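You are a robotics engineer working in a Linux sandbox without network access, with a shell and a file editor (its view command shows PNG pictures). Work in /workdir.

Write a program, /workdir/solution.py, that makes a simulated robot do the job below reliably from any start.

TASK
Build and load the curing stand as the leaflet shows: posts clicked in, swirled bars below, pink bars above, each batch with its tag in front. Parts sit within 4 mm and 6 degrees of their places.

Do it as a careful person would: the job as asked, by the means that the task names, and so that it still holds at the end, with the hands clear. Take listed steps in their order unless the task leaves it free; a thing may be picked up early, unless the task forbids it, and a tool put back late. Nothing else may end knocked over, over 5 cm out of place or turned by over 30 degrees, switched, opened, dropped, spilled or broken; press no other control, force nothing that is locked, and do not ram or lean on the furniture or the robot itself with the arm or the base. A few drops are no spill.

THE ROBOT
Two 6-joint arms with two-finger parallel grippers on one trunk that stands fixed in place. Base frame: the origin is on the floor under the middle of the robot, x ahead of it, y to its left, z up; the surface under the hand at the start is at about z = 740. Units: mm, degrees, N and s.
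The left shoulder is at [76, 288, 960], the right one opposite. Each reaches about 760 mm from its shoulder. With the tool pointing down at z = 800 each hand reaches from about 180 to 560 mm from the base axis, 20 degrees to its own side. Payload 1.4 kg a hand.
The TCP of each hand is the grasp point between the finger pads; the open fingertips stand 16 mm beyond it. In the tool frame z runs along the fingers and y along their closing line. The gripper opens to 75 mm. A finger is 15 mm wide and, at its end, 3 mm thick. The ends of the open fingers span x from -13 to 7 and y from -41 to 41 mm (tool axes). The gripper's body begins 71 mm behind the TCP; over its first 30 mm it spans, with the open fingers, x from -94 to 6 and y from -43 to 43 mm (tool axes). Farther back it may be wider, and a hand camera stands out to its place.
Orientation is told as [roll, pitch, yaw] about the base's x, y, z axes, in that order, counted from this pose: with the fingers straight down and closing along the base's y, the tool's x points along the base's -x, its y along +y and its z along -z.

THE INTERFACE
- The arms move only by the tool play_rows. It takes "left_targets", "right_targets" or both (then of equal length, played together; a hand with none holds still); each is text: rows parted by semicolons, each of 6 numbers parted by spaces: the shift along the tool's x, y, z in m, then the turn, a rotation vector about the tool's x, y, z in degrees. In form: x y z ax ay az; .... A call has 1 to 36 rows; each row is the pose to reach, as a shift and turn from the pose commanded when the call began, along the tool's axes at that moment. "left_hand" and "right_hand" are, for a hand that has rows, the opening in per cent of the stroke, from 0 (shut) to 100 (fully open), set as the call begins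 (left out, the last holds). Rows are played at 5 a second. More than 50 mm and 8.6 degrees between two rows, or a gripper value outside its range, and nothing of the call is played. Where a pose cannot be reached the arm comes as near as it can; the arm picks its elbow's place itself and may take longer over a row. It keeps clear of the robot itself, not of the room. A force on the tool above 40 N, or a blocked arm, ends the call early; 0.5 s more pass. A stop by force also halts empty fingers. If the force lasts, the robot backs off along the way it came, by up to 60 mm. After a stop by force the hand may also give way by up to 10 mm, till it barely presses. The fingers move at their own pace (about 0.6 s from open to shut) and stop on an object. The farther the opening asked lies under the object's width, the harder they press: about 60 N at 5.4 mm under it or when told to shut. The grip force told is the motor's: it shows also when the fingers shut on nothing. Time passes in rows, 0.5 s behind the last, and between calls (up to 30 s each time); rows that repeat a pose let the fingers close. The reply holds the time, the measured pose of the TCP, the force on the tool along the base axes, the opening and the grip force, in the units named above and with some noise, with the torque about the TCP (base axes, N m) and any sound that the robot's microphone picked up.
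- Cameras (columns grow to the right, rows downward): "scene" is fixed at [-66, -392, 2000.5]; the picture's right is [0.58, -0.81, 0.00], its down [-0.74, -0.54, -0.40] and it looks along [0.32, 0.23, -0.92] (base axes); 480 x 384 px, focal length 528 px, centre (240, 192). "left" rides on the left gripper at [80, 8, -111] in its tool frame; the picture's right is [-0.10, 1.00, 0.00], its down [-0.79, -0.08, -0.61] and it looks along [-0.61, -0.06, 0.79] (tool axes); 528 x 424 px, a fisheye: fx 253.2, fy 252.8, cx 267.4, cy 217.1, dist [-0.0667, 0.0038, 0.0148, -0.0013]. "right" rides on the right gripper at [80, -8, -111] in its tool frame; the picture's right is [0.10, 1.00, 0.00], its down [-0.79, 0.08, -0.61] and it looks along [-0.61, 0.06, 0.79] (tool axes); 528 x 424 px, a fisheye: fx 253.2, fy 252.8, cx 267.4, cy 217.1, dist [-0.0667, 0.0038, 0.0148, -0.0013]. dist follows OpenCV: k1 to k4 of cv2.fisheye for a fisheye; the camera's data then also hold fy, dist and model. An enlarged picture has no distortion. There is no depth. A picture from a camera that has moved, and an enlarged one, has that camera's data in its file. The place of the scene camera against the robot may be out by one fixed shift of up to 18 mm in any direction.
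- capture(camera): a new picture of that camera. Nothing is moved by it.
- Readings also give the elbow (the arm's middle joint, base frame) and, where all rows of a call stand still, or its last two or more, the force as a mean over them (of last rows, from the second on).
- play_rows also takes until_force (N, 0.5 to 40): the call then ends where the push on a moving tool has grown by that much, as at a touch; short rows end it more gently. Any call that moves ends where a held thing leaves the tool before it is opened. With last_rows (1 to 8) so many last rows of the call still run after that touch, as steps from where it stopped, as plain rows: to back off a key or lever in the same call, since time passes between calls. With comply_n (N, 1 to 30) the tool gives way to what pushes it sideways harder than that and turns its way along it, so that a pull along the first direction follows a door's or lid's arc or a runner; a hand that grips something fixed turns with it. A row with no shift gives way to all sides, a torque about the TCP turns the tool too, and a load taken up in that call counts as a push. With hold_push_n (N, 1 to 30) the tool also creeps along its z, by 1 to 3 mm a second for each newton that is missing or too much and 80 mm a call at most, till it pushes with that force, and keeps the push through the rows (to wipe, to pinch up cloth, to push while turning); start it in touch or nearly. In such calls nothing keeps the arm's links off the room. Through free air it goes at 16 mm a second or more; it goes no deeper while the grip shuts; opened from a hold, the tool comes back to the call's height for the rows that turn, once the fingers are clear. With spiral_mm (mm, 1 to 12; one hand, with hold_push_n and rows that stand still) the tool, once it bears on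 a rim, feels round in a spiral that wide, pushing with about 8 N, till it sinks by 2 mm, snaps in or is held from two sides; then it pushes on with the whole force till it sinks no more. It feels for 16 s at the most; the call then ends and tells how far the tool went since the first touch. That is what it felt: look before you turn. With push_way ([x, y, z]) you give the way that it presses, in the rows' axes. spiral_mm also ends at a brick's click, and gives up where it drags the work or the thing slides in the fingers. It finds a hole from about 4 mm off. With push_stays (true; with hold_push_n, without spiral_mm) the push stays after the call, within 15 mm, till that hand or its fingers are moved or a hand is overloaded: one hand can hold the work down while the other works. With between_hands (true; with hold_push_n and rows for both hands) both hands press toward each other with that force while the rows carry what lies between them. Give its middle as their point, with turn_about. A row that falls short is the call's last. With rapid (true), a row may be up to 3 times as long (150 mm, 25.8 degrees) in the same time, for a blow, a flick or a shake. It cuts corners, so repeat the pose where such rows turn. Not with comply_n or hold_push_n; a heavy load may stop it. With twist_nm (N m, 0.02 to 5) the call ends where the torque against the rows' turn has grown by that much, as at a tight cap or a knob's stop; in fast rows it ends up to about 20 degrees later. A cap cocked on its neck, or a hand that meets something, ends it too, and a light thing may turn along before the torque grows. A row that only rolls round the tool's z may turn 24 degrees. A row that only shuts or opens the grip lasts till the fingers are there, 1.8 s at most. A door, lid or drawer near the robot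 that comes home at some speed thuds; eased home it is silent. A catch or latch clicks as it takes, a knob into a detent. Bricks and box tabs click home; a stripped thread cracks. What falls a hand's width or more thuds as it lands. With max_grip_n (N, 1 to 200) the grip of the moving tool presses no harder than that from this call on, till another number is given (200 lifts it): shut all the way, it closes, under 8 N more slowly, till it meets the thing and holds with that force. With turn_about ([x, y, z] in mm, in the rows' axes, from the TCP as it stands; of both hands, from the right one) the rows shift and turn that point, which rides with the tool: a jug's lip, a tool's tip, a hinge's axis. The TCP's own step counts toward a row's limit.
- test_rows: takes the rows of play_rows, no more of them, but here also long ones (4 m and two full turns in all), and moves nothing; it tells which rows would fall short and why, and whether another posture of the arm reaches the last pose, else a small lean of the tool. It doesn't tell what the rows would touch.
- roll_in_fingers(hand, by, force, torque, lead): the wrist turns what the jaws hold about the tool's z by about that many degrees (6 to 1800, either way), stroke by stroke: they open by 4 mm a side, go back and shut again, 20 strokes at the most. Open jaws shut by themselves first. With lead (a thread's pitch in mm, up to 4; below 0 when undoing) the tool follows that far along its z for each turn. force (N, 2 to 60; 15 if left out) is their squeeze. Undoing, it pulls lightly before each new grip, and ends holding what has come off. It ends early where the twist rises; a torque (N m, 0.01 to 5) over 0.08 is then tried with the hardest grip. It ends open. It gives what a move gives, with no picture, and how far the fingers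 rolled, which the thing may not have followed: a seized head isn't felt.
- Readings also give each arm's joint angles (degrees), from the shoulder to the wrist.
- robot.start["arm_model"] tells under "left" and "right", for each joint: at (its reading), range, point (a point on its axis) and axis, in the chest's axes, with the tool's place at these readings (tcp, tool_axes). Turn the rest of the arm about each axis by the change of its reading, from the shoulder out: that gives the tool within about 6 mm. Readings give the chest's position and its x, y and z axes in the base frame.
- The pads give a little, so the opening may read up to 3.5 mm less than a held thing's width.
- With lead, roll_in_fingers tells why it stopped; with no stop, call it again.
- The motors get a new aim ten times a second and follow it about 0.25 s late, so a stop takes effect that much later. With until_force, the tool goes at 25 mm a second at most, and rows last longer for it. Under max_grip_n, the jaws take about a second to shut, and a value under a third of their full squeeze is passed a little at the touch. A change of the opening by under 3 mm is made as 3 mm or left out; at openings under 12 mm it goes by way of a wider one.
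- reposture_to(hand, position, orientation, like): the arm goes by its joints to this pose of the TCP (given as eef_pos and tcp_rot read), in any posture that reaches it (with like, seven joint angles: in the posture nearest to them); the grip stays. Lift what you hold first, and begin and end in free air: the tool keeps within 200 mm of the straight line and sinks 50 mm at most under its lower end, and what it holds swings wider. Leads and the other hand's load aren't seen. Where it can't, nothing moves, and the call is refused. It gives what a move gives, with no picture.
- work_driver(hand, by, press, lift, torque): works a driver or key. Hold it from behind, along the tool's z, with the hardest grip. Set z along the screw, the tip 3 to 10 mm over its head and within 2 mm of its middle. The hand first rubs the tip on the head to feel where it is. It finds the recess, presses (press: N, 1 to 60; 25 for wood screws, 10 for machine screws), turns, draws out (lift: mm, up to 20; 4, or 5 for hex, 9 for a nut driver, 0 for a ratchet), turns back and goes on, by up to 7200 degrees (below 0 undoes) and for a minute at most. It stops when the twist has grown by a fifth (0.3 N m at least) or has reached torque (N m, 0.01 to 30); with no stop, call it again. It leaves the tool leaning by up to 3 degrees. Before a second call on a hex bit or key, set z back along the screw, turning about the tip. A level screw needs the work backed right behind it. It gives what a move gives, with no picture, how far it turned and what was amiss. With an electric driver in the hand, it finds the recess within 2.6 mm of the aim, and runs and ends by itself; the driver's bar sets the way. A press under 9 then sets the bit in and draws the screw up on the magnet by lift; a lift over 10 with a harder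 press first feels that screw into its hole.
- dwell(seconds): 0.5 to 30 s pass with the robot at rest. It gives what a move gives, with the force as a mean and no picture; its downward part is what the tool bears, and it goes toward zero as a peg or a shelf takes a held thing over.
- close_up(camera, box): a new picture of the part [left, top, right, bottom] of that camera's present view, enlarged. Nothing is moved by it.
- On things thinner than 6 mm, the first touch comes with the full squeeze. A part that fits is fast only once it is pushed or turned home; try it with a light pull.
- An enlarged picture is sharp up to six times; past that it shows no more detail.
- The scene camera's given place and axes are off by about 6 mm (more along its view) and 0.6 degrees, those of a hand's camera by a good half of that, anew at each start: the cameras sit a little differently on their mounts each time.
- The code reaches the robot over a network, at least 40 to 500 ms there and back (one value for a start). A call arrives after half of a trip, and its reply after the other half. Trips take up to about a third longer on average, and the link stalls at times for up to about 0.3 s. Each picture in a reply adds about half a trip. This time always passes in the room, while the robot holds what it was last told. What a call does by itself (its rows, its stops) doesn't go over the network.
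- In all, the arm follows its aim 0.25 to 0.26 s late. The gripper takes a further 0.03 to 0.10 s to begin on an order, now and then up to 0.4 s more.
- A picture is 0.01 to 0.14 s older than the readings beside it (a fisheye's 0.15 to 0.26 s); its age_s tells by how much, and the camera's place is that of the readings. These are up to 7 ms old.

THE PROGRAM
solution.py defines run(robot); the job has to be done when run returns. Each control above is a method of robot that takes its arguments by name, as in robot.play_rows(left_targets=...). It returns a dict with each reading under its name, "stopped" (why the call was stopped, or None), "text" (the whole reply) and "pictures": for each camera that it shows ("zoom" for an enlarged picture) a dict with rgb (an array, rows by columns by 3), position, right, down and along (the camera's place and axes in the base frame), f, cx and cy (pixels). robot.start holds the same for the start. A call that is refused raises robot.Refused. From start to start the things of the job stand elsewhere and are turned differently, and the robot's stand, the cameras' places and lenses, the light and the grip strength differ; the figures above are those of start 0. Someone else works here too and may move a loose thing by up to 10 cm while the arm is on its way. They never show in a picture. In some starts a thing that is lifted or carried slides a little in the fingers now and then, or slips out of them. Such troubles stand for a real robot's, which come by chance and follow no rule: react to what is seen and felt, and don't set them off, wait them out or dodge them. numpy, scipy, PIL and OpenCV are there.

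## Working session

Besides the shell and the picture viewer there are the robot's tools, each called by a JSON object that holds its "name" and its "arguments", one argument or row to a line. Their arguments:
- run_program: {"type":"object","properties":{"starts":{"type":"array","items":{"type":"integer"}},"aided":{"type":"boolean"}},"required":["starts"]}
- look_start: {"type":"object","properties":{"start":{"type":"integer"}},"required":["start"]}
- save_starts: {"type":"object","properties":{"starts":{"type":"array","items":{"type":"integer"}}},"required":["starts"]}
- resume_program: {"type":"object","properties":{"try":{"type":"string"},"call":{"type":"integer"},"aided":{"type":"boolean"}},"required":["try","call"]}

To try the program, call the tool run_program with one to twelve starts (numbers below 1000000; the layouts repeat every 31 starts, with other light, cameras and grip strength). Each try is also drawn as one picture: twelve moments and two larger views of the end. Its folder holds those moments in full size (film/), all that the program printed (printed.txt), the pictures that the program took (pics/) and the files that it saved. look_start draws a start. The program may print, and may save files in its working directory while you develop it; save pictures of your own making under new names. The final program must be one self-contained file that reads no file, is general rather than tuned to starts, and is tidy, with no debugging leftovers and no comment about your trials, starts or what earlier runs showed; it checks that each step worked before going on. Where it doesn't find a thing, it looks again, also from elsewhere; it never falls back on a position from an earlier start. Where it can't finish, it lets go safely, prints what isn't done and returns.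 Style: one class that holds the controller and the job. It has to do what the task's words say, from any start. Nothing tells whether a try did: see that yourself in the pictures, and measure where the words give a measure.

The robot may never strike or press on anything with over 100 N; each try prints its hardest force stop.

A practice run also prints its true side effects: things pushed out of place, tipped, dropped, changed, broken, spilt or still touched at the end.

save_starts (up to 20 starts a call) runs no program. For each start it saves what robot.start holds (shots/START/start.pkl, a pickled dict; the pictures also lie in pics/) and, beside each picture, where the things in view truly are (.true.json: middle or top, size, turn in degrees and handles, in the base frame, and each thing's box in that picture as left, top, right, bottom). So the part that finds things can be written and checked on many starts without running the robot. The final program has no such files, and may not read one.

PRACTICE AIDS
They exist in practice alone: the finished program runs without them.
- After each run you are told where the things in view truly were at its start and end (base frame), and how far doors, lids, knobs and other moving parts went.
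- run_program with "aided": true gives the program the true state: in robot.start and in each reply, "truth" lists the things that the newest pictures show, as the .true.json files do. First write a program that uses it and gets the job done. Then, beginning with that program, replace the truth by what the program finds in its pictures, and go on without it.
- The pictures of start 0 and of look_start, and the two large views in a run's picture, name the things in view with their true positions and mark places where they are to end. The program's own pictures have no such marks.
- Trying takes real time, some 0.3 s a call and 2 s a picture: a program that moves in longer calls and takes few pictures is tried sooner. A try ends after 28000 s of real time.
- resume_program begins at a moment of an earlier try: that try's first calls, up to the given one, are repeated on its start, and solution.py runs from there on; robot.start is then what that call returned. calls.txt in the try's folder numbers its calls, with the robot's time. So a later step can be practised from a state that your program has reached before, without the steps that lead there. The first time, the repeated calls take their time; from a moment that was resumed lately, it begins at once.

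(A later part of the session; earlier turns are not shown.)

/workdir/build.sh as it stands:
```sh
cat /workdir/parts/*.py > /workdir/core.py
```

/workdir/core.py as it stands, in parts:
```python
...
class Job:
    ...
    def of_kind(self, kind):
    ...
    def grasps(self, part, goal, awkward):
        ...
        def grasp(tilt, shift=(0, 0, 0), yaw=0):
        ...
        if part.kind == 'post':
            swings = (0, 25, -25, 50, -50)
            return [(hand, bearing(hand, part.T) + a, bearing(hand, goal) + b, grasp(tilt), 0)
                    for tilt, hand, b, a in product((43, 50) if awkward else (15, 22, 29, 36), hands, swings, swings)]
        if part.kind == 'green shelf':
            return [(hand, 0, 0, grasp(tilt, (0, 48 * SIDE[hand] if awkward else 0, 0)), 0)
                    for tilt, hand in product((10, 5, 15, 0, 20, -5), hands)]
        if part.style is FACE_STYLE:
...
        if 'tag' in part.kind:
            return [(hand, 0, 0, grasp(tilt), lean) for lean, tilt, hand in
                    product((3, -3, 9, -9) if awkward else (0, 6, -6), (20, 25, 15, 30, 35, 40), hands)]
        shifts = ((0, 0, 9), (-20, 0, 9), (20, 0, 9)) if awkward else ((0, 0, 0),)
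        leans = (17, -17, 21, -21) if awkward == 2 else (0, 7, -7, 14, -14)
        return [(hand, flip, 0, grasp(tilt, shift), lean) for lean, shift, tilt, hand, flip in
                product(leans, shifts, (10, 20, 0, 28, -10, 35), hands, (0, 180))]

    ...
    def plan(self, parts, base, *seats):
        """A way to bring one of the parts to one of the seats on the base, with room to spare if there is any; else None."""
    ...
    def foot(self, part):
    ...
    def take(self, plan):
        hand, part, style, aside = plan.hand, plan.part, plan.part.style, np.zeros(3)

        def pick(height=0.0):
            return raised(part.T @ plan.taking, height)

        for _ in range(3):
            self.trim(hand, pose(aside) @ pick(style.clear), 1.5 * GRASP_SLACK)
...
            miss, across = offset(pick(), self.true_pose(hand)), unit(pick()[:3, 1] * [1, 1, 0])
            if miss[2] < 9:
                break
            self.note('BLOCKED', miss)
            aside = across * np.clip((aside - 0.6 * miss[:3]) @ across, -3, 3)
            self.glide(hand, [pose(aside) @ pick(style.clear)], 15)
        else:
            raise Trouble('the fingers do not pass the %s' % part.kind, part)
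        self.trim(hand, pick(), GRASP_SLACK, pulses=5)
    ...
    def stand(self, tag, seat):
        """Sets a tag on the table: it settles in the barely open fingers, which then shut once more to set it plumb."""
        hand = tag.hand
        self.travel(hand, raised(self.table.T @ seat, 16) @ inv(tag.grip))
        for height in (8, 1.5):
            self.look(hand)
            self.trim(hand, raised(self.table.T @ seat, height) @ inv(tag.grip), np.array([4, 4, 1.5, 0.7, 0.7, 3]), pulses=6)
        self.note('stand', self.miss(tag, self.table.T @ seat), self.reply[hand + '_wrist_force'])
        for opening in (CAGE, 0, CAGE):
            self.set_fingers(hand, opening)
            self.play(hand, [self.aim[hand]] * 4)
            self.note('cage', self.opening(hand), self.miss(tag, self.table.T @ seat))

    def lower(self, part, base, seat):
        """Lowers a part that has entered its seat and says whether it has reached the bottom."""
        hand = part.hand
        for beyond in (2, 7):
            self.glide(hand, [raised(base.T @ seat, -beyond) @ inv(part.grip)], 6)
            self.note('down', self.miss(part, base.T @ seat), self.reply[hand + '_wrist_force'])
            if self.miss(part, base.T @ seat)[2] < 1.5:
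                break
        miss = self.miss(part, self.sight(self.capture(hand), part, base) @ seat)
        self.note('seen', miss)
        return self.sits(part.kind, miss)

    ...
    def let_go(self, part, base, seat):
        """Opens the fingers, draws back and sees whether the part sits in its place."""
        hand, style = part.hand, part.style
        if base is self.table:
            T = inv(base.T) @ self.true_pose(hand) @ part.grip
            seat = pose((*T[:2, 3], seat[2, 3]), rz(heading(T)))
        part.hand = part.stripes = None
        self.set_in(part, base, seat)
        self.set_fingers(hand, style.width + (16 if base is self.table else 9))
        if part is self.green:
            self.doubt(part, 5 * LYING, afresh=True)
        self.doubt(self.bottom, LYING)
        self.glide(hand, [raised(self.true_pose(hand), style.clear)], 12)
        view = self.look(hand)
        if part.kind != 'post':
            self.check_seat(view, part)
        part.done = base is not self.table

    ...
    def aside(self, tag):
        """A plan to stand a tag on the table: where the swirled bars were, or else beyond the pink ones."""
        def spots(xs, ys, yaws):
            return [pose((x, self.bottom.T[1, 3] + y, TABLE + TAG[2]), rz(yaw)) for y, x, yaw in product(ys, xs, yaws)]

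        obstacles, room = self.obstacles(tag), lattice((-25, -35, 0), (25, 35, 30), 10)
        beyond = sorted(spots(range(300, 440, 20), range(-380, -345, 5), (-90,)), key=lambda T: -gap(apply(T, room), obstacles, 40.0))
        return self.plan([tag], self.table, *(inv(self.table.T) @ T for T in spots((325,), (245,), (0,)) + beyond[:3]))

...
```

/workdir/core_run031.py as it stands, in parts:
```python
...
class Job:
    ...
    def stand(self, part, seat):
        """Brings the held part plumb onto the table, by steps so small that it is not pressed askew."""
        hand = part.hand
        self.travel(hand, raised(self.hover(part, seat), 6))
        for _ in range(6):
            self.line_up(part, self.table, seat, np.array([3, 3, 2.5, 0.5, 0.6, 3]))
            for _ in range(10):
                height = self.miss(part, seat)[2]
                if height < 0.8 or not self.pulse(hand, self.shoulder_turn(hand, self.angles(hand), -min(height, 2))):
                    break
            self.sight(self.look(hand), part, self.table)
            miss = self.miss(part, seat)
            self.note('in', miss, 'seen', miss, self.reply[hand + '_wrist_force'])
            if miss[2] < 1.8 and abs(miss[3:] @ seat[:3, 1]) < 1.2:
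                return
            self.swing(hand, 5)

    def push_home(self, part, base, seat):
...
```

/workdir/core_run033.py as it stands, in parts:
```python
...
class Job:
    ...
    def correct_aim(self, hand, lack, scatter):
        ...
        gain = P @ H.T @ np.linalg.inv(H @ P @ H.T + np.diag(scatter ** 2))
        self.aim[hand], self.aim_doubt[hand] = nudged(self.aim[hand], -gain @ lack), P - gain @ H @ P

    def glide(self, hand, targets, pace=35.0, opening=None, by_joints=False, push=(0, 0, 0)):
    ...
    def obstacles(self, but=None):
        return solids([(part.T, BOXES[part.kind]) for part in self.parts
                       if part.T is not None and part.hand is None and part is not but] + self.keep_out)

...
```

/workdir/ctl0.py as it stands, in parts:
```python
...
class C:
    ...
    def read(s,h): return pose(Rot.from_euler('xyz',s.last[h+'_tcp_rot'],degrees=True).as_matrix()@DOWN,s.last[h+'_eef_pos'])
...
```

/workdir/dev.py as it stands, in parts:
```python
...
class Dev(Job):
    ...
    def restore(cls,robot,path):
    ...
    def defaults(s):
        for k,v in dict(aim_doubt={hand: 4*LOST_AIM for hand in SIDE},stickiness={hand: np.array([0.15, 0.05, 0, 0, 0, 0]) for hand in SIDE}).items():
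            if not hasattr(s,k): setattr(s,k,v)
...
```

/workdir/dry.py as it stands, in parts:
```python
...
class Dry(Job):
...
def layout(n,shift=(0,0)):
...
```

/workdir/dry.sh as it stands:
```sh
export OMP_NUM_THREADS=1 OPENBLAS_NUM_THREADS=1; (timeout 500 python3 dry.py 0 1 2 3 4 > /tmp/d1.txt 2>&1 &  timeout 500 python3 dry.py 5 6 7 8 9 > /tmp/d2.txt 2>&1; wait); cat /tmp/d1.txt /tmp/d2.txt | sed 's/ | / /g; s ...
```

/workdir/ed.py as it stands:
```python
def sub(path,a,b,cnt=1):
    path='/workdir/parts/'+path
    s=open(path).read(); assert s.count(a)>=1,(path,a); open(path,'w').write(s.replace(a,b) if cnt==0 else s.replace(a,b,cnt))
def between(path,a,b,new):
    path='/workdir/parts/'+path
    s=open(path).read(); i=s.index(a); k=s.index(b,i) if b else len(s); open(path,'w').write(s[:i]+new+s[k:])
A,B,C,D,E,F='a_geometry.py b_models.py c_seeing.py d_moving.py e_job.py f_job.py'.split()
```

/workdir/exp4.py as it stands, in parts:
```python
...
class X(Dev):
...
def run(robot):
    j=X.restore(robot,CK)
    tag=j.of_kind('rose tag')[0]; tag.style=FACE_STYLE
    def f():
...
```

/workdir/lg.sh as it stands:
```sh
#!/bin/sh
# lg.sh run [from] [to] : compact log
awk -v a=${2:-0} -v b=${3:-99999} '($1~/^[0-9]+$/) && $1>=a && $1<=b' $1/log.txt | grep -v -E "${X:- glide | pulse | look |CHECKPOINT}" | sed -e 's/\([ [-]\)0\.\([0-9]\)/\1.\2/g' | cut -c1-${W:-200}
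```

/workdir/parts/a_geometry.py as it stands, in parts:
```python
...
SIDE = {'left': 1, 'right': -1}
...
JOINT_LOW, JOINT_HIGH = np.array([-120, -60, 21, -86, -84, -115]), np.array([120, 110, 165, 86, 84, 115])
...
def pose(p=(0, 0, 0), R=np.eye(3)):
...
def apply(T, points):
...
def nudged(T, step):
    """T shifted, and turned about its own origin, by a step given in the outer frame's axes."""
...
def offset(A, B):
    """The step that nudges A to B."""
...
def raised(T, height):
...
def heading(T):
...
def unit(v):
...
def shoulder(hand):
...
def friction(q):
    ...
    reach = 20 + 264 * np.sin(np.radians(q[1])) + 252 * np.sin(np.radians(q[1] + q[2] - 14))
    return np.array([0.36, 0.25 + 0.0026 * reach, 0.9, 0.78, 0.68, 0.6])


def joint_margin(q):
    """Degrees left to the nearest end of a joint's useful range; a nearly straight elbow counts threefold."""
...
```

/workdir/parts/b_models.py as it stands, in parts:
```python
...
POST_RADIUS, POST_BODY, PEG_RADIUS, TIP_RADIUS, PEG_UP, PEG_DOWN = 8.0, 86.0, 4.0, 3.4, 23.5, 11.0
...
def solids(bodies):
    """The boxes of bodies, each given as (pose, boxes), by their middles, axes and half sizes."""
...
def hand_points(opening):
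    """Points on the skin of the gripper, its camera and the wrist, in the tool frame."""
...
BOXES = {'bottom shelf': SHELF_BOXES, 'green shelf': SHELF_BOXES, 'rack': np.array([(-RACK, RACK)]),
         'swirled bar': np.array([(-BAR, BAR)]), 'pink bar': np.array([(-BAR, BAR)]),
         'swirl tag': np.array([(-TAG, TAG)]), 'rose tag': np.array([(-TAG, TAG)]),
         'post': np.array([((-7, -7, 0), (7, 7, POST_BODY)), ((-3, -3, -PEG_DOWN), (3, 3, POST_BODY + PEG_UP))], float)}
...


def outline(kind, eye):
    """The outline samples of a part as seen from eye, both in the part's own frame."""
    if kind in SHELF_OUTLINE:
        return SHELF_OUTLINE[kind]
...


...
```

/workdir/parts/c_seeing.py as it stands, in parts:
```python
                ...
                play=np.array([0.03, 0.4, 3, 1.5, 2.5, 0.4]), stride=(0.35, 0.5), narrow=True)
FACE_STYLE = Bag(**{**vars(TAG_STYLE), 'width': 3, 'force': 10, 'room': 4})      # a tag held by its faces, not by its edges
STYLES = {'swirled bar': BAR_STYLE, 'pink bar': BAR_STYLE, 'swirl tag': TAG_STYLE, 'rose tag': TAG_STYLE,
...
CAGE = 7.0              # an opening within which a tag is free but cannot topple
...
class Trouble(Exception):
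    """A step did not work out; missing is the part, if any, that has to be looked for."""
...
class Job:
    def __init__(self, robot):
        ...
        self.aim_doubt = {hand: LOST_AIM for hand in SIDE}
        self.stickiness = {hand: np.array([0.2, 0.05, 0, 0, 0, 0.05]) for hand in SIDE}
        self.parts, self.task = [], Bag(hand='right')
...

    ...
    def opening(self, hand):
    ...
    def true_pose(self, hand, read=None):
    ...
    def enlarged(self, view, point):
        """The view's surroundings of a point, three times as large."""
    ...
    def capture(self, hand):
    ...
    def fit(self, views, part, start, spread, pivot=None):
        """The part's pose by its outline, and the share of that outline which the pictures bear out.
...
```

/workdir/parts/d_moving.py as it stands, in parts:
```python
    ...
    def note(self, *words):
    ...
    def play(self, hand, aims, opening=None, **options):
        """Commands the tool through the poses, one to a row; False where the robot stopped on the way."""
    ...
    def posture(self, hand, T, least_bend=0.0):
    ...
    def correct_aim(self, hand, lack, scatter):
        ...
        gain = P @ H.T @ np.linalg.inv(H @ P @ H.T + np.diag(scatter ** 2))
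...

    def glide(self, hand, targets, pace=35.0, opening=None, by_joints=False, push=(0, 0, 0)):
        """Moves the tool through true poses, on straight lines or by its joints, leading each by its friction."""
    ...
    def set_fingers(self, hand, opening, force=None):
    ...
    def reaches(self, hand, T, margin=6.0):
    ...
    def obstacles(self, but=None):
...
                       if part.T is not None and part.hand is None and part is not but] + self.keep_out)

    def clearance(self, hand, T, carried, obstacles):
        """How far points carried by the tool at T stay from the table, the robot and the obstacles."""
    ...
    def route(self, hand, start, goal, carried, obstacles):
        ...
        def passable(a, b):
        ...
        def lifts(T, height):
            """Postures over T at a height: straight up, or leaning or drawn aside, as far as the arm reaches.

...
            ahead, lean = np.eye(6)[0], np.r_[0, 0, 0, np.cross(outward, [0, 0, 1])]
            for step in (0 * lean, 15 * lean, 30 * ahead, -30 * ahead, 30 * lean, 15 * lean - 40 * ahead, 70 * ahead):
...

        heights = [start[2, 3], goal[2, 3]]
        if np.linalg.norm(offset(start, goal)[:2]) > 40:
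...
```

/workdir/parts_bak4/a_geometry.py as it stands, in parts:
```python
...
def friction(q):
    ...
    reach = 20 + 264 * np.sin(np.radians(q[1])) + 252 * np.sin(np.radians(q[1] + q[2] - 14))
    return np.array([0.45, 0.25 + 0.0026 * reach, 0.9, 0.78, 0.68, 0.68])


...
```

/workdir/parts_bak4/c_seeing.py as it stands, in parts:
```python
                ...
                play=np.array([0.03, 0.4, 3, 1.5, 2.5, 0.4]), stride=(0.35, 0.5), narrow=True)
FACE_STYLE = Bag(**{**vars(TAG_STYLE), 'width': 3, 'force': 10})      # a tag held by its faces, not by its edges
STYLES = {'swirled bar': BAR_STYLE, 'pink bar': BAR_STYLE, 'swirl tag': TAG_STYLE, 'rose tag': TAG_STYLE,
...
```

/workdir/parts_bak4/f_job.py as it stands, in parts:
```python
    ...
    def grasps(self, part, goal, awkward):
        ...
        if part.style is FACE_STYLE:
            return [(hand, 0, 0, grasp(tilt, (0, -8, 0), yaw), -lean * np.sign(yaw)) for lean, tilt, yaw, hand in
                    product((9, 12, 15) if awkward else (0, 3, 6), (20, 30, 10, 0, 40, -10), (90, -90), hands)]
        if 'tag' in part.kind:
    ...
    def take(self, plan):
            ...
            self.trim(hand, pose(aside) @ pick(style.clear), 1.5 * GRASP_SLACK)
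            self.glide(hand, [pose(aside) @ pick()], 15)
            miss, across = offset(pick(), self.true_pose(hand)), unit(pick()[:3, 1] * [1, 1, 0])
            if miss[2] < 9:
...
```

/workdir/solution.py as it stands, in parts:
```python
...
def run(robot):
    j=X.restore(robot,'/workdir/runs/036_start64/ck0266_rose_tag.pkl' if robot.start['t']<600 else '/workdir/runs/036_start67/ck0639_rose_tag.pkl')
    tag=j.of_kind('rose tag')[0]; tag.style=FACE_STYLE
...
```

```bash
cd /workdir && git status >/dev/null 2>&1; rm -rf parts_bak4; cp -r parts parts_bak4 && grep -c "0.45, 0.25 + 0.0026" parts/a_geometry.py && cat > /tmp/e12.py <<'EOF'
import sys; sys.path.insert(0,'/workdir')
from ed import *
sub(A,"np.array([0.45, 0.25 + 0.0026 * reach, 0.9, 0.78, 0.68, 0.68])","np.array([0.36, 0.25 + 0.0026 * reach, 0.9, 0.78, 0.68, 0.6])")
sub(C,"np.array([0.15, 0.05, 0, 0, 0, 0]) for hand in SIDE}","np.array([0.2, 0.05, 0, 0, 0, 0.05]) for hand in SIDE}")
sub(F,'''            self.glide(hand, [pose(aside) @ pick()], 15)
''','''            self.glide(hand, [raised(self.true_pose(hand), pick()[2, 3] - self.true_pose(hand)[2, 3])], 15)
''')
sub(B,'''

def outline(kind, eye):''','''# For finding a way a post counts as thick up to its tip, so that it cannot slip between the hand's points.
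HULLS = {**BOXES, 'post': np.array([((-7.5, -7.5, 0), (7.5, 7.5, POST_BODY + PEG_UP))])}


def outline(kind, eye):''')
sub(D,'''        return solids([(part.T, BOXES[part.kind]) for part in self.parts''','''        return solids([(part.T, HULLS[part.kind]) for part in self.parts''')
sub(D,'''        self.aim[hand], self.aim_doubt[hand] = nudged(self.aim[hand], -gain @ lack), P - gain @ H @ P
''','''        change = gain @ lack
        change /= max(np.abs(change / np.sqrt(P.diagonal())).max() / 2.5, 1)
        self.aim[hand], self.aim_doubt[hand] = nudged(self.aim[hand], -change), P - gain @ H @ P
''')
between(D,'''            """Postures over T at a height''',"        heights = [start",'''            """Postures over T at a height: straight up, or leaning or drawn aside, as far as the arm reaches.

            The shoulder had best turn plainly one way on the descent, or its friction is not foreseen."""
            outward, low = unit((T[:3, 3] - shoulder(hand)) * [1, 1, 0]), self.posture(hand, T)
            ahead, lean = np.eye(6)[0], np.r_[0, 0, 0, np.cross(outward, [0, 0, 1])]
            for step in (0 * lean, 15 * lean, 30 * ahead, -30 * ahead, 30 * lean, 15 * lean - 40 * ahead, 70 * ahead):
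                q = self.posture(hand, nudged(raised(T, max(height - T[2, 3], 0)), step), 24).clip(JOINT_LOW, JOINT_HIGH)
                unsure = height > T[2, 3] + 20 and abs(low[1] - q[1]) < 4
                yield from (q for q in [np.r_[q[0], low[1] - 4, q[2:]]] * unsure + [q] if passable(low, q))

''')
sub(F,'''            return [(hand, 0, 0, grasp(tilt, (0, -8, 0), yaw), -lean * np.sign(yaw)) for lean, tilt, yaw, hand in
                    product((9, 12, 15) if awkward else (0, 3, 6), (20, 30, 10, 0, 40, -10), (90, -90), hands)]''','''            return [(hand, 0, 0, grasp(tilt, (0, -15, 0), 90), -lean) for lean, tilt, hand in
                    product((15, 18) if awkward else (0, 3, 6, 9, 12), (35, 40, 10, 0) if awkward == 2 else (25, 20, 30), hands)]''')
sub(C,"'width': 3, 'force': 10})","'width': 3, 'force': 10, 'room': 4})")
EOF
python3 /tmp/e12.py && sh build.sh && export OMP_NUM_THREADS=1 && timeout 550 python3 dry3.py
```

```text
1Traceback (most recent call last):
  File "/workdir/dry3.py", line 13, in <module>
    p=j.aside(t);
  File "<string>", line 1652, in aside
  File "<string>", line 1328, in plan
  File "<string>", line 1089, in route
  File "<string>", line 1083, in lifts
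TypeError: can't multiply sequence by non-int of type 'numpy.bool'
```

```bash
cd /workdir && python3 - <<'EOF'
from ed import *
sub(D,'''                unsure = height > T[2, 3] + 20 and abs(low[1] - q[1]) < 4
                yield from (q for q in [np.r_[q[0], low[1] - 4, q[2:]]] * unsure + [q] if passable(low, q))
''','''                plain = np.r_[q[0], low[1] - 4, q[2:]]
                if height > T[2, 3] + 20 and abs(low[1] - q[1]) < 4 and passable(low, plain):
                    yield plain
                if passable(low, q):
                    yield q
''')
EOF
sh build.sh && export OMP_NUM_THREADS=1 && (timeout 550 python3 dry3.py > /tmp/d3.txt 2>&1 & sh dry.sh > /tmp/d4.txt; wait); sed 's/@0,-15,13//g' /tmp/d3.txt; sed 's/sw1[3-8][LR]t-\?[0-9]*//g; s/pi[0-9]*[LR]t-\?[0-9]*//g; s/  */ /g' /tmp/d4.txt | cut -c1-250
```

```text
0 [ 416. -118.] R t25 x325 y126 -> R t20 | R t25 x325 y146 -> L t20 | R t25 x325 y106 -> R t20
1 [470.  35.] R t25 l-9 x379 y-335 -> R t20 | R t25 l-9~ x400 y-315 -> R t25 | R t25 l-6 x380 y-355 -> R t20
2 [424. -20.] R t30 x325 y225 -> L t20 | R t25 x340 y-370 -> R t20 | R t25 x325 y205 -> L t20
3 [480. -29.] R t30 l-9 x325 y216 -> L t20 | R t30 l-9~ x325 y236 -> L t20 | R t30 l-6 x325 y196 -> L t20
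4 [425.  75.] R t25 x360 y-294 -> R t20 | R t30 x360 y-274 -> R t25 | R t25 x340 y-314 -> R t20
5 [423. -75.] R t25 x325 y170 -> L t20 | R t25 x325 y190 -> L t20 | R t25 x325 y150 -> L t20
6 [452.  90.] R t10 l-18! x320 y-280 -> R t25 | R t10 l-18! x320 y-260 -> L t40 | R t10 l-18!! x300 y-300 -> R t20
7 [421. -82.] R t25 x325 y163 -> L t20 | R t25 x325 y183 -> L t20 | R t25 x325 y143 -> L t20
8 [430.  80.] R t25 x400 y-290 -> R t20 | R t25 x400 y-270 -> R t25 | R t25 x380 y-310 -> R t20
9 [ 478. -122.] R t25 l-3 x325 y123 -> R t20 | R t30 l-3 x325 y143 -> R t20 | R t25 x325 y103 -> R t20
0 OK 9s l14 sw19Lt20l-6 ro20Rt25@0,-15,13 po6Lt29 po3Rt15 po5Rt22 po4Rt15 gr1Rt0 l-7 ro20Rt20
1 OK 10s sw19Lt20l-6 ro20Rt25l-9@0,-15,13 po6Lt29 po3Rt36 po5Lt29 po4Rt36 gr1Lt15 l14 l7 ro20Rt20
2 OK 14s l14 sw19Lt20l-6 ro20Rt30@0,-15,13 po6Lt22 po3Rt15 po5Lt29 po4Rt22 gr1Rt0@0,-48,14~ l14! ro20Lt20
3 OK 12s l-7 sw19Lt25l-6 ro20Rt30l-9@0,-15,13 po6Lt36 po3Rt29 po5Lt36~ po4Rt36 gr1Rt15~ l14~ ro20Lt20
4 OK 6s l14 sw19Lt20l-6 ro20Rt25@0,-15,13 po6Lt15 po3Rt29 po5Lt22 po4Lt29 gr1Lt0 l-7 ro20Rt20
5 OK 15s l-7 sw19Lt20l-6 ro20Rt25@0,-15,13 po6Lt29 po3Rt15 po5Lt36 po4Rt15 gr1Rt0 l-14 l7 ro20Lt20
6 OK 31s l7 sw19Lt20l-6 ro20Rt10l-18@0,-15,13! po6Lt22 po3Rt36 po5Lt29 po4Rt36 gr1Lt0! @-20,0,22~ ~ l14@-20,0,22~ ro20Rt25
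7 OK 6s l7 sw19Lt20l-6 ro20Rt25@0,-15,13 po6Lt29 po3Rt15 po5Lt36 po4Rt22 gr1Rt0 l-7 l7 ro20Lt20
8 OK 7s l-14 sw19Lt20l-6 ro20Rt25@0,-15,13 po6Lt15 po3Rt29 po5Lt22 po4Rt36 gr1Lt0 l-7 l14 ro20Rt20
9 OK 19s l-7 l7 sw19Lt40l-3~ ro20Rt25l-3@0,-15,13 po6Lt43~ po3Rt22 po5Rt36 po4Rt29 gr1Rt10 l-14 ro20Rt20
```

```bash
cd /workdir && cat > dry5.py <<'EOF'
from dry import *
n=int(sys.argv[1]); L=layout(n); L['bars']=[b for b in L['bars'] if b[0]=='pink bar']; j=Dry(L); t=j.of_kind('rose tag')[0]; t.style=FACE_STYLE
print(t.T[:3,3],heading(t.T),[ (b.T[:2,3].round(),round(heading(b.T))) for b in j.of_kind('pink bar')])
seen=set()
old=j.suits
def suits(plan,spare):
    r=old(plan,spare); hand,style=plan.hand,plan.part.style
    pick, place = plan.part.T @ plan.taking, plan.base.T @ plan.seat @ plan.grasp
    key=(tuple(pick[:3,2].round(2)),)
    if key not in seen and plan.opening==19 and hand=='right':
        seen.add(key)
        print(pick[:3,2],'margins',np.array([joint_margin(j.posture(hand,T)) for T in (pick,raised(pick,34),place)]),'clear',np.array([j.clearance(hand,T,hand_points(o),plan.others) for T,o in ((pick,19),(place,11))]),'self',gap(apply(pick,hand_points(19)),solids([(t.T,BOXES[t.kind])])).round(1),place[:3,3],r)
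    return r
j.suits=suits; j.aside(t)
EOF
python3 dry5.py 6 | head -24
```

```text
[567.36 -89.98 764.  ] 1.0 [(array([ 193., -220.]), 104), (array([ 258., -175.]), 87), (array([ 336., -174.]), 95), (array([ 393., -205.]), 89), (array([ 453., -186.]), 73), (array([ 526., -187.]), 93)]
[-0.01  0.42 -0.91] margins [ 5.02  2.57 -2.41] clear [ 5.92 18.92] self 8.0 [325.   312.53 774.32] False
[-0.01  0.34 -0.94] margins [ 2.1  -2.41 -2.41] clear [ 5.76 19.35] self 8.0 [325.   312.84 774.93] False
[-0.01  0.5  -0.87] margins [ 6.91  5.19 -2.41] clear [ 5.59 18.59] self 8.0 [325.   312.26 773.7 ] False
[ 0.04  0.42 -0.91] margins [ 8.82  7.34 -2.41] clear [ 5.31 18.92] self 7.3 [325.   312.53 774.32] False
[ 0.04  0.34 -0.94] margins [ 7.14  5.31 -2.41] clear [ 5.74 19.35] self 7.3 [325.   312.84 774.93] False
[ 0.04  0.5  -0.86] margins [10.14  8.89 -2.41] clear [ 4.98 18.59] self 7.3 [325.   312.26 773.7 ] False
[ 0.09  0.42 -0.9 ] margins [11.65 10.48 -2.41] clear [ 4.74 18.92] self 6.6 [325.   312.53 774.32] False
[ 0.09  0.34 -0.93] margins [10.34  9.01 -2.41] clear [ 5.17 19.35] self 6.6 [325.   312.84 774.93] False
[ 0.08  0.5  -0.86] margins [12.71 11.68 -2.41] clear [ 4.41 18.59] self 6.5 [325.   312.26 773.7 ] False
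[ 0.13  0.43 -0.9 ] margins [14.   13.01 -2.41] clear [ 4.21 18.92] self 5.8 [325.   312.53 774.32] False
[ 0.14  0.34 -0.93] margins [12.89 11.8  -2.41] clear [ 4.63 19.35] self 5.9 [325.   312.84 774.93] False
[ 0.13  0.5  -0.86] margins [14.91 14.01 -2.41] clear [ 3.88 18.59] self 5.8 [325.   312.26 773.7 ] False
[ 0.18  0.43 -0.89] margins [16.06 15.19 -2.41] clear [ 3.71 18.92] self 5.1 [325.   312.53 774.32] False
[ 0.19  0.35 -0.92] margins [15.08 14.13 -2.41] clear [ 4.14 19.35] self 5.2 [325.   312.84 774.93] False
[ 0.17  0.5  -0.85] margins [16.86 16.06 -2.41] clear [ 3.39 18.59] self 5.0 [325.   312.26 773.7 ] False
[ 0.23  0.43 -0.88] margins [17.91 17.13 -2.41] clear [ 3.26 18.92] self 4.3 [325.   312.53 774.32] False
[ 0.24  0.35 -0.91] margins [17.03 16.18 -2.41] clear [ 3.68 19.35] self 4.4 [325.   312.84 774.93] False
[ 0.22  0.5  -0.84] margins [18.63 17.91 -2.41] clear [ 2.94 18.59] self 4.2 [325.   312.26 773.7 ] False
[ 0.27  0.43 -0.86] margins [19.6  18.9  -2.41] clear [ 2.85 18.92] self 3.5 [325.   312.53 774.32] False
[ 0.28  0.35 -0.89] margins [18.79 18.03 -2.41] clear [ 3.26 19.35] self 3.6 [325.   312.84 774.93] False
[ 0.26  0.5  -0.82] margins [20.25 19.6  -2.41] clear [ 2.54 18.59] self 3.4 [325.   312.26 773.7 ] False
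[ 0.2   0.58 -0.79] margins [19.18 18.54 -2.41] clear [ 2.72 18.36] self 4.1 [325.   312.06 773.05] False
[ 0.19  0.65 -0.74] margins [19.59 19.02 -2.41] clear [ 0.72 18.23] self 4.1 [325.   311.91 772.38] False
```

```bash
cd /workdir && python3 - <<'EOF'
from ed import *
sub(F,"spots(range(300, 440, 20), range(-380, -345, 5), (-90,))","spots(range(355, 480, 20), range(-380, -345, 5), (-90,))")
EOF
sh build.sh && export OMP_NUM_THREADS=1 && timeout 550 python3 dry3.py | sed 's/@0,-15,13//g' | grep -E "y-"
python3 - <<'EOF'
s=open('/workdir/exp4.py').read()
s=s.replace("j=X.restore(robot,CK)","j=X.restore(robot,'/workdir/runs/036_start64/ck0266_rose_tag.pkl' if robot.start['t']<600 else '/workdir/runs/036_start67/ck0639_rose_tag.pkl')")
open('/workdir/solution.py','w').write(s)
EOF
```

```text
1 [470.  35.] R t25 l-9 x375 y-335 -> R t20 | R t25 l-9~ x395 y-315 -> R t25 | R t25 l-6 x375 y-355 -> R t20
2 [424. -20.] R t30 x325 y225 -> L t20 | R t25 x455 y-370 -> R t20 | R t25 x325 y205 -> L t20
4 [425.  75.] R t25 x355 y-294 -> R t20 | R t30 x375 y-274 -> R t25 | R t25 x355 y-314 -> R t20
6 [452.  90.] R t30 l-3 x475 y-280 -> R t25 | R t25 l-9 x475 y-260 -> R t30 | R t30 x455 y-300 -> R t20
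8 [430.  80.] R t25 x395 y-290 -> R t20 | R t25 x415 y-270 -> R t25 | R t25 x395 y-310 -> R t20
```

{"name": "resume_program", "arguments": {
  "try": "036_start64",
  "call": 266,
  "aided": true
}}

```text
start 64: the program ran to its end; ended at 686 s after 111 calls; force stops 0; side effects: cr rose tag is still touched; picture: runs/038_start64/film.png
truly, at the start (base frame, mm): bottom slatted shelf middle [415.0, -20.0, 748.0], turned -90.0 degrees; green-ended shelf middle [267.0, -7.0, 748.0], turned -90.0 degrees; swirled soap bar middle [199.0, 224.0, 770.0], turned -78.0 degrees; swirled soap bar middle [279.0, 245.0, 770.0], turned -85.0 degrees; swirled soap bar middle [339.0, 235.0, 770.0], turned -92.0 degrees; swirled soap bar middle [395.0, 262.0, 770.0], turned -81.0 degrees; swirled soap bar middle [450.0, 240.0, 770.0], turned -95.0 degrees; swirled soap bar middle [562.0, 241.0, 770.0], turned -77.0 degrees; batch tag middle [525.0, 100.0, 764.0], turned -87.0 degrees; rose clay soap bar middle [200.0, -275.0, 770.0], turned -95.0 degrees; rose clay soap bar middle [278.0, -255.0, 770.0], turned -85.0 degrees; rose clay soap bar middle [338.0, -300.0, 770.0], turned -92.0 degrees; rose clay soap bar middle [397.0, -304.0, 770.0], turned -86.0 degrees; rose clay soap bar middle [450.0, -297.0, 770.0], turned -87.0 degrees; rose clay soap bar middle [519.0, -273.0, 770.0], turned -93.0 degrees; batch tag middle [537.0, -170.0, 764.0], turned -87.0 degrees
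truly, at the end (base frame, mm): bottom slatted shelf middle [414.0, -20.0, 748.0], turned -90.0 degrees; green-ended shelf middle [267.0, -7.0, 748.0], turned -90.0 degrees; swirled soap bar middle [422.0, 102.0, 778.0], turned 0.0 degrees; swirled soap bar middle [422.0, -141.0, 778.0], turned 180.0 degrees; swirled soap bar middle [423.0, -91.0, 778.0], turned 1.0 degrees; swirled soap bar middle [422.0, -43.0, 778.0], turned 0.0 degrees; swirled soap bar middle [423.0, 5.0, 778.0], turned -180.0 degrees; swirled soap bar middle [421.0, 53.0, 778.0], turned 0.0 degrees; batch tag middle [357.0, -20.0, 763.0], turned -89.0 degrees; rose clay soap bar middle [200.0, -275.0, 770.0], turned -95.0 degrees; rose clay soap bar middle [278.0, -255.0, 770.0], turned -85.0 degrees; rose clay soap bar middle [338.0, -300.0, 770.0], turned -92.0 degrees; rose clay soap bar middle [397.0, -304.0, 770.0], turned -86.0 degrees; rose clay soap bar middle [450.0, -297.0, 770.0], turned -87.0 degrees; rose clay soap bar middle [519.0, -273.0, 770.0], turned -93.0 degrees; batch tag middle [337.0, 223.0, 758.0], turned -89.0 degrees
KeyError
```

```bash
cd /workdir && X="CHECKPOINT| pulse | look | trim " W=170 sh lg.sh runs/038_start64 | sed 's/TRUTH //; s/ q \[.*//; s/\.0\b//g' | cut -d' ' -f1,3- ; ls runs/038_start64/z*.png | head -20 | xargs -n1 basename | tr '\n' ' '
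```

```text
266 plan rose tag 20 right turn 0 0 tilt 30.00 lean 0 at [.00 -15 13] open 19 spare 8
267 glide left [-.41 .25 -.96 -.25 .02 .20]
269 glide right [-2.03 .52 -2.51 -.07 -.07 .28]
270 follow rose tag 20 [-.40 -.09 -.01 -.01 .22 .19] .98
272 glide right [1.30 -.06 -.62 -.03 .21 .01]
277 at grasp [2.22 1.49 .22 -.02 -.25 -.08]
278 closed 2.30 22.80
279 glide right [1.98 .77 2.14 .04 -.52 -.03]
281 glide right [-.76 -.29 -.43 -.51 -.17 -.14]
289 held 0 [334 223 759] tilt 0 [741 777] op 2.30 [-1.65 .66 1.24 -.15 -.04 .04] [-.32 -.47 -.46 .03 -.22 -.26] 1.00
292 o7 [334 224 758] tilt 0 [740 776] op 6.90 [-1.64 .67 1.35 -.15 -.04 .04] [-.32 -.84 -.87 .14 -.22 -.07] 1.00
293 o4.3 [334 224 758] tilt 0 [740 776] op 4.60 [-1.64 .67 1.45 -.15 -.04 .04] 
296 o7 [334 224 758] tilt 0 [740 776] op 7.40 [-1.64 .77 1.54 -.15 -.04 .04] [-.43 -.91 -.93 .15 -.20 .04] .97
297 o0 [335 224 758] tilt 0 [740 776] op 2.30 [-1.54 .77 1.54 -.15 -.04 .04] 
300 o7 [334 224 758] tilt 0 [740 776] op 6.90 [-1.54 .77 1.64 -.15 -.04 .04] [-.39 -.99 -1.09 .16 -.16 -.03] .98
301 o4.3 [334 224 758] tilt 0 [740 776] op 3.20 [-1.54 .88 1.64 -.15 -.04 .04] 
304 o7 [335 224 758] tilt 3 [740 776] op 6.70 [-1.54 .91 1.65 -.05 -.03 .04] [.64 -.99 -1.14 .11 3.1 -.19] 1.00
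305 o0 [335 224 758] tilt 0 [740 776] op 2.30 [-1.54 .91 1.75 -.05 -.03 .04] 
316 held 1 [336 222 758] tilt 0 [740 776] op 2.30 [-.15 -.60 .27 -.15 .23 -.07] [-.27 -.16 -.06 -.01 -.23 -.26] .98
317 o4.3 [335 222 758] tilt 0 [740 776] op 4.60 [-.42 -.22 -.14 -.15 .15 -.03] 
320 o7 [335 222 758] tilt 0 [740 776] op 7.10 [-.71 -.12 -.14 -.15 .15 -.03] [-.45 -.16 .06 .04 -.62 -.04] .98
321 o4.3 [336 222 758] tilt 0 [740 776] op 3.90 [-.14 -.52 -.14 -.15 .15 -.02] 
324 o7 [336 222 758] tilt 0 [740 776] op 7.80 [-.52 -.32 -.14 -.15 .15 -.03] [-.13 -.09 -.04 -.01 -.61 -.61] 1.00
325 o0 [336 222 758] tilt 0 [740 776] op 2.50 [.09 -.72 -.24 -.15 .15 -.13] 
332 held 2 [336 223 761] tilt 0 [743 779] op 2.50 [.69 -.16 2.91 .12 .00 -.09] [-.23 -.12 -.01 -.01 -.29 -.24] 1.00
335 o7 [336 223 758] tilt 0 [740 776] op 7.40 [.75 -.05 3.2 .12 .01 .01] [-.29 -1.73 -2.01 .25 -.17 -.21] .99
336 o0 [337 224 758] tilt 0 [740 776] op 2.30 [.91 .15 3.4 .13 -.07 -.04] 
339 o7 [338 224 758] tilt 3 [740 776] op 6.70 [.90 .09 3.8 .23 -.06 -.04] [.87 -.32 -.33 .02 2.97 -.30] .96
340 o0 [337 224 758] tilt 0 [740 776] op 2.30 [1.10 .30 3.9 .23 -.06 -.04] 
343 o7 [337 224 758] tilt 0 [740 776] op 6.20 [1.20 .30 4 .23 -.06 -.04] [-.26 -.93 -1.19 .16 -.04 -.30] .91
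344 o4.3 [337 224 758] tilt 0 [740 776] op 4.60 [1.02 .61 4.2 .23 -.07 -.04] 
347 o7 [337 224 758] tilt 0 [740 776] op 7.40 [1.12 .61 4.1 .23 -.06 -.04] [-.37 -1.16 -1.45 .23 -.03 -.22] .96
348 o0 [337 224 758] tilt 0 [740 776] op 2.30 [1.03 .81 4.2 .23 -.07 -.04] 
358 held 3 [337 223 759] tilt 1 [740 777] op 2.30 [1.45 -.23 .63 -.07 .16 -.08] [-.32 -.01 .08 -.01 .14 -.10] 1.00
359 o4.3 [336 223 758] tilt 0 [740 776] op 4.60 [1.64 -.43 .63 -.07 .16 -.08] 
362 o7 [336 223 758] tilt 0 [740 776] op 7.40 [1.83 -.43 .73 -.07 .16 -.08] [-.57 -.69 -.04 .22 -.57 .09] 1.00
363 o0 [337 223 758] tilt 0 [740 776] op 2.30 [1.93 -.43 .73 -.07 .16 -.08] 
372 held 4 [336 223 758] tilt 0 [740 776] op 2.30 [1.14 -.38 .03 -.07 .14 -.08] [-.17 -.02 .11 -.04 -.27 -.41] 1.00
373 o4.3 [336 223 758] tilt 0 [740 776] op 4.60 [.61 -.29 -.06 -.07 .15 .02] 
376 o7 [336 223 758] tilt 0 [740 776] op 7.10 [1.05 -.17 .33 -.07 .14 -.08] [-.56 -.40 -.31 .07 -.51 -.16] .98
377 o0 [337 223 758] tilt 1 [740 776] op 2.30 [.69 .22 .62 -.07 .06 -.04] 
z0289.png z0292.png z0296.png z0300.png z0304.png z0316.png z0320.png z0324.png z0332.png z0335.png z0339.png z0343.png z0347.png z0358.png z0362.png z0372.png z0376.png 
```

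```bash
cd /workdir && cat > /tmp/e13.py <<'EOF'
import sys; sys.path.insert(0,'/workdir')
from ed import *
sub(F,'''"""Sets a tag on the table: it settles in the barely open fingers, which then shut once more to set it plumb."""''','''"""Sets a tag down between the barely open fingers, and rights it with them till it is seen to stand by itself."""''')
between(F,"        for opening in (CAGE, 0, CAGE):","    def lower(",'''        for _ in range(6):
            self.set_fingers(hand, CAGE)
            self.play(hand, [self.aim[hand]] * 3)
            view = self.capture(hand)
            close = self.enlarged(view, self.foot(tag))
            T, support = self.fit([close], tag, view.tool @ tag.grip, (1, 1, 1.5, 0.5, 2, 0.5), self.foot(tag))
            self.note('cage', self.opening(hand), offset(view.tool @ tag.grip, T), np.degrees(T[2, 0]), support)
            if support > 0.7 and abs(T[2, 0]) < np.radians(1.3):
                return
            self.set_fingers(hand, 0)
        raise Trouble('the %s does not stand' % tag.kind)

''')
sub(F,"style.width + (16 if base is self.table else 9)","style.width + (22 if base is self.table else 9)")
EOF
python3 /tmp/e13.py; sh build.sh
python3 st.py runs/036_start66 runs/036_start68 runs/036_start70 | grep -v -E "swirb.* in [^ ]* \| dn [^ ]* \|" | cut -c1-170; grep -h -E "FOOL|refind|refound" runs/036_start{66,68,70}/log.txt | cut -c1-100
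```

```text
runs/036_start66
 198 swirt19L t20 t48 L5 p16 | in -0.1,0.6,-1 0.3,0.6,-4 | dn -1 | res -1,0,-0 1.00 
 238 roset20R t30 t54 L4 p9 | in  | dn  | res 0,0,1 0.93 
 266 post6L t15 t66 L5 p12 | in 1.6,-0.1,-0 | dn 2 snap25 | res  
 308 post3R t29 t59 L5 p9 | in 1.1,0.3,0 | dn 1 snap17 | res  
 346 post5L t15 t77 L7 p24 | in 1.5,-0.4,-1 | dn 1 snap21 | res  
 401 post4L t29 t52 L4 p7 | in 1.5,-1.7,-1 | dn -0 snap21 | res  
 434 grees1L t0 t15 L3 p0 | in  | dn  | res  TROUBLE the green shelf is not where it was
 439 grees1L t0 t48 L5 p16 | in 0.1,0.1,-5 | dn -1 | res -0,0,0 0.98 
 472 pinkb17L t10 t47 L5 p12 | in -1.7,0.1,-8 | dn 1 | res -1,-0,-0 0.88 
 500 pinkb15L t28 t37 L5 p5 | in -2.3,0.2,-3 | dn -1 | res 0,-0,-0 0.88 
 522 pinkb13L t20 t40 L4 p7 | in -1.9,0.7,-6 | dn 0 | res -1,0,-0 0.91 
 544 pinkb18R t28 t51 L5 p9 | in -2.5,-0.9,-7 | dn 0 | res 0,1,1 0.77 
 572 pinkb14R t20 t42 L5 p7 | in -1.7,-0.7,-6 | dn 0 | res -0,-0,-0 0.79 
 596 pinkb16R t10 t25 L4 p0 | in  | dn  | res  TROUBLE the pink bar is not where it was
 605 pinkb16R t20 t16 L1 p0 | in  | dn  | res  
 608 pinkb16R t20 t43 L5 p13 | in -2.1,-0.9,-5 | dn 0 | res -1,-1,-0 0.86 
 638 roset20R t20 t27 L4 p0 | in  | dn  | res  TROUBLE the rose tag is not where it was
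 647 roset20R t20 t59 L6 p7 | in 0.7,-0.1,-7 | dn -0 | res -0,-1,1 0.81 
runs/036_start68
 187 swirt19L t20 t50 L8 p13 | in -0.6,0.4,-1 -0.8,0.5,-1 -0.1,0.7,-4 | dn -1 | res -1,1,0 0.98 
 234 roset20R t10 t46 L2 p9 | in  | dn  | res  TROUBLE the fingers do not pass the rose tag
 256 roset20R t10 t10 L1 p0 | in  | dn  | res  
 259 roset20R t10 t4 L1 p0 | in  | dn  | res  
 261 roset20R t10 t14 L2 p0 | in  | dn  | res  TROUBLE the rose tag is not where it was
 267 roset20R t10 t10 L1 p0 | in  | dn  | res  
 270 roset20R t20 t13 L2 p0 | in  | dn  | res  TROUBLE the rose tag is not where it was
 275 roset20R t10 t51 L4 p12 | in  | dn  | res 1,-1,2 1.00 
 305 post6L t22 t67 L5 p16 | in 1.7,0.1,0 | dn 0 snap17 | res  
 350 post3R t29 t51 L5 p6 | in 1.2,-0.9,-1 | dn -0 snap21 | res  
 382 post5L t29 t61 L5 p12 | in 2.3,-0.1,0 | dn 1 snap21 | res  
 421 post4R t36 t66 L5 p16 | in 1.9,1.2,-1 | dn 0 snap21 | res  
 464 grees1L t0 t21 L3 p0 | in  | dn  | res  TROUBLE the green shelf is not where it was
 470 grees1L t0 t55 L7 p20 | in -0.6,-2.2,-2 -0.1,0.2,-3 | dn 1 | res -0,-0,0 0.99 
 512 pinkb17L t20 t42 L5 p9 | in -1.8,0.1,-6 | dn 0 | res -2,0,-0 0.87 
 538 pinkb15L t20 t39 L5 p7 | in -2.3,0.6,-6 | dn 0 | res -1,1,-0 0.83 
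 561 pinkb18R t35 t20 L1 p0 | in  | dn  | res  
 565 pinkb14R t35 t41 L5 p5 | in -1.6,0.1,-3 | dn 0 | res -1,0,-0 0.88 
 587 pinkb13R t28 t39 L5 p4 | in -1.1,-0.4,-3 -1.7,-1.1,-8 | dn 1 | res 0,-1,-0 0.81 
 610 pinkb16R t20 t43 L5 p8 | in -0.7,-0.3,-4 | dn 1 | res -0,-0,0 0.76 
 635 pinkb18R t20 t25 L4 p0 | in  | dn  | res  TROUBLE the pink bar is not where it was
 644 pinkb18R t28 t17 L1 p0 | in  | dn  | res  
 647 pinkb18R t28 t22 L2 p0 | in  | dn  | res  TROUBLE no arm reaches
 651 pinkb18R t35 t48 L5 p8 | in -2.5,0.3,-4 | dn -1 | res 0,-1,-0 0.80 
 676 roset20R t20 t27 L4 p0 | in  | dn  | res  TROUBLE the rose tag is not where it was
 685 roset20R t20 t68 L7 p15 | in -0.5,-0.6,-20 | dn -2 | res 0,-0,1 0.97 
runs/036_start70
 169 swirb12L t10 t61 L10 p8 | in 1.4,-0.0,2 1.5,-0.1,2 1.5,-0.1,2 1.8,-0.4,1 1.9,-0.4,1 2.1,-0.5,1 -3.3,-0.6,-5 | dn 2 1 | res -1,-1,0 0.91 
 214 swirt19L t20 t60 L5 p25 | in -0.1,0.4,-6 | dn -1 | res 0,1,1 1.00 
 260 roset20R t20 t52 L4 p8 | in  | dn  | res -0,0,0 0.94 
 287 post6L t15 t69 L6 p13 | in 2.5,-0.3,-1 | dn -0 snap21 | res  
 332 post3R t29 t66 L7 p14 | in 1.9,1.0,-1 | dn -0 snap21 | res  
 378 post5L t22 t59 L4 p8 | in 2.6,-0.4,-2 | dn 1 snap21 | res  
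 411 post4R t36 t62 L5 p7 | in 2.4,2.2,-1 | dn 1 snap21 | res  
 446 grees1L t0 t21 L3 p0 | in  | dn  | res  TROUBLE the green shelf is not where it was
 452 grees1L t0 t34 L4 p4 | in -0.3,0.4,-5 | dn 0 | res -0,0,0 0.98 
 472 pinkb17L t35 t11 L1 p0 | in  | dn  | res  
 475 pinkb18L t20 t35 L5 p4 | in -2.2,0.7,-6 | dn 0 | res -0,-0,0 0.80 
 496 pinkb17L t28 t40 L5 p5 | in -2.2,0.5,-7 | dn 0 | res 0,-1,-0 0.78 
 518 pinkb16L t20 t38 L4 p4 | in -1.3,0.7,-7 | dn -0 | res 0,0,0 0.83 
 538 pinkb13R t28 t44 L4 p5 | in -2.9,-0.2,-4 | dn 0 | res -1,-1,0 0.60 
 560 pinkb14R t20 t45 L5 p6 | in -1.7,-0.1,-3 | dn 0 | res -1,1,-0 0.67 
 584 pinkb15R t10 t27 L4 p0 | in  | dn  | res  TROUBLE the pink bar is not where it was
 593 pinkb15R t10 t55 L5 p11 | in -1.1,0.4,-3 | dn 1 | res -0,-1,0 0.87 
 622 roset20R t20 t28 L4 p0 | in  | dn  | res  TROUBLE the rose tag is not where it was
 631 roset20R t20 t145 L10 p65 | in -2.3,-0.3,1 -2.3,-0.2,1 -0.4,-0.2,-3 | dn -0 | res 1,1,1 0.84 
123 237 refound swirled bar 0.95 [-5.3 -5.5 -74.8 -1.26 15.0 -0.37]
434 721 FOOL green shelf 1 [10.0 -55.0 0.00 0.00 0.00 8.0]
439 736 refind green shelf 1.00 [-10.2 55.5 0.42 -0.07 0.25 -8.1]
596 1001 FOOL pink bar 16 [-70.0 -10.0 0.00 0.00 0.00 -15.0]
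605 1026 refound pink bar 0.99 [70.2 8.8 -0.11 0.38 -0.15 15.5]
638 1085 FOOL rose tag 20 [40.0 20.0 0.00 0.00 0.00 10.0]
647 1112 refound rose tag 0.91 [-38.1 -20.3 -0.23 0.58 -0.02 -9.6]
464 756 FOOL green shelf 1 [10.0 -55.0 0.00 0.00 0.00 8.0]
470 777 refind green shelf 1.00 [-11.4 55.3 2.60 0.25 0.64 -8.1]
635 1056 FOOL pink bar 18 [70.0 -10.0 0.00 0.00 0.00 -15.0]
644 1081 refound pink bar 0.96 [-68.1 9.1 -1.08 0.06 0.01 15.5]
676 1168 FOOL rose tag 20 [40.0 20.0 0.00 0.00 0.00 10.0]
685 1195 refound rose tag 0.94 [-42.6 -19.4 -0.45 0.10 -0.02 -9.9]
446 736 FOOL green shelf 1 [10.0 -55.0 0.00 0.00 0.00 8.0]
452 757 refind green shelf 1.00 [-10.4 55.2 0.82 -0.33 0.51 -8.1]
584 1004 FOOL pink bar 15 [-70.0 -10.0 0.00 0.00 0.00 -15.0]
593 1031 refound pink bar 0.96 [71.3 9.0 0.24 0.02 0.24 15.7]
622 1086 FOOL rose tag 20 [40.0 20.0 0.00 0.00 0.00 10.0]
631 1114 refound rose tag 0.89 [-39.4 -19.8 -0.30 1.01 0.06 -9.5]
```

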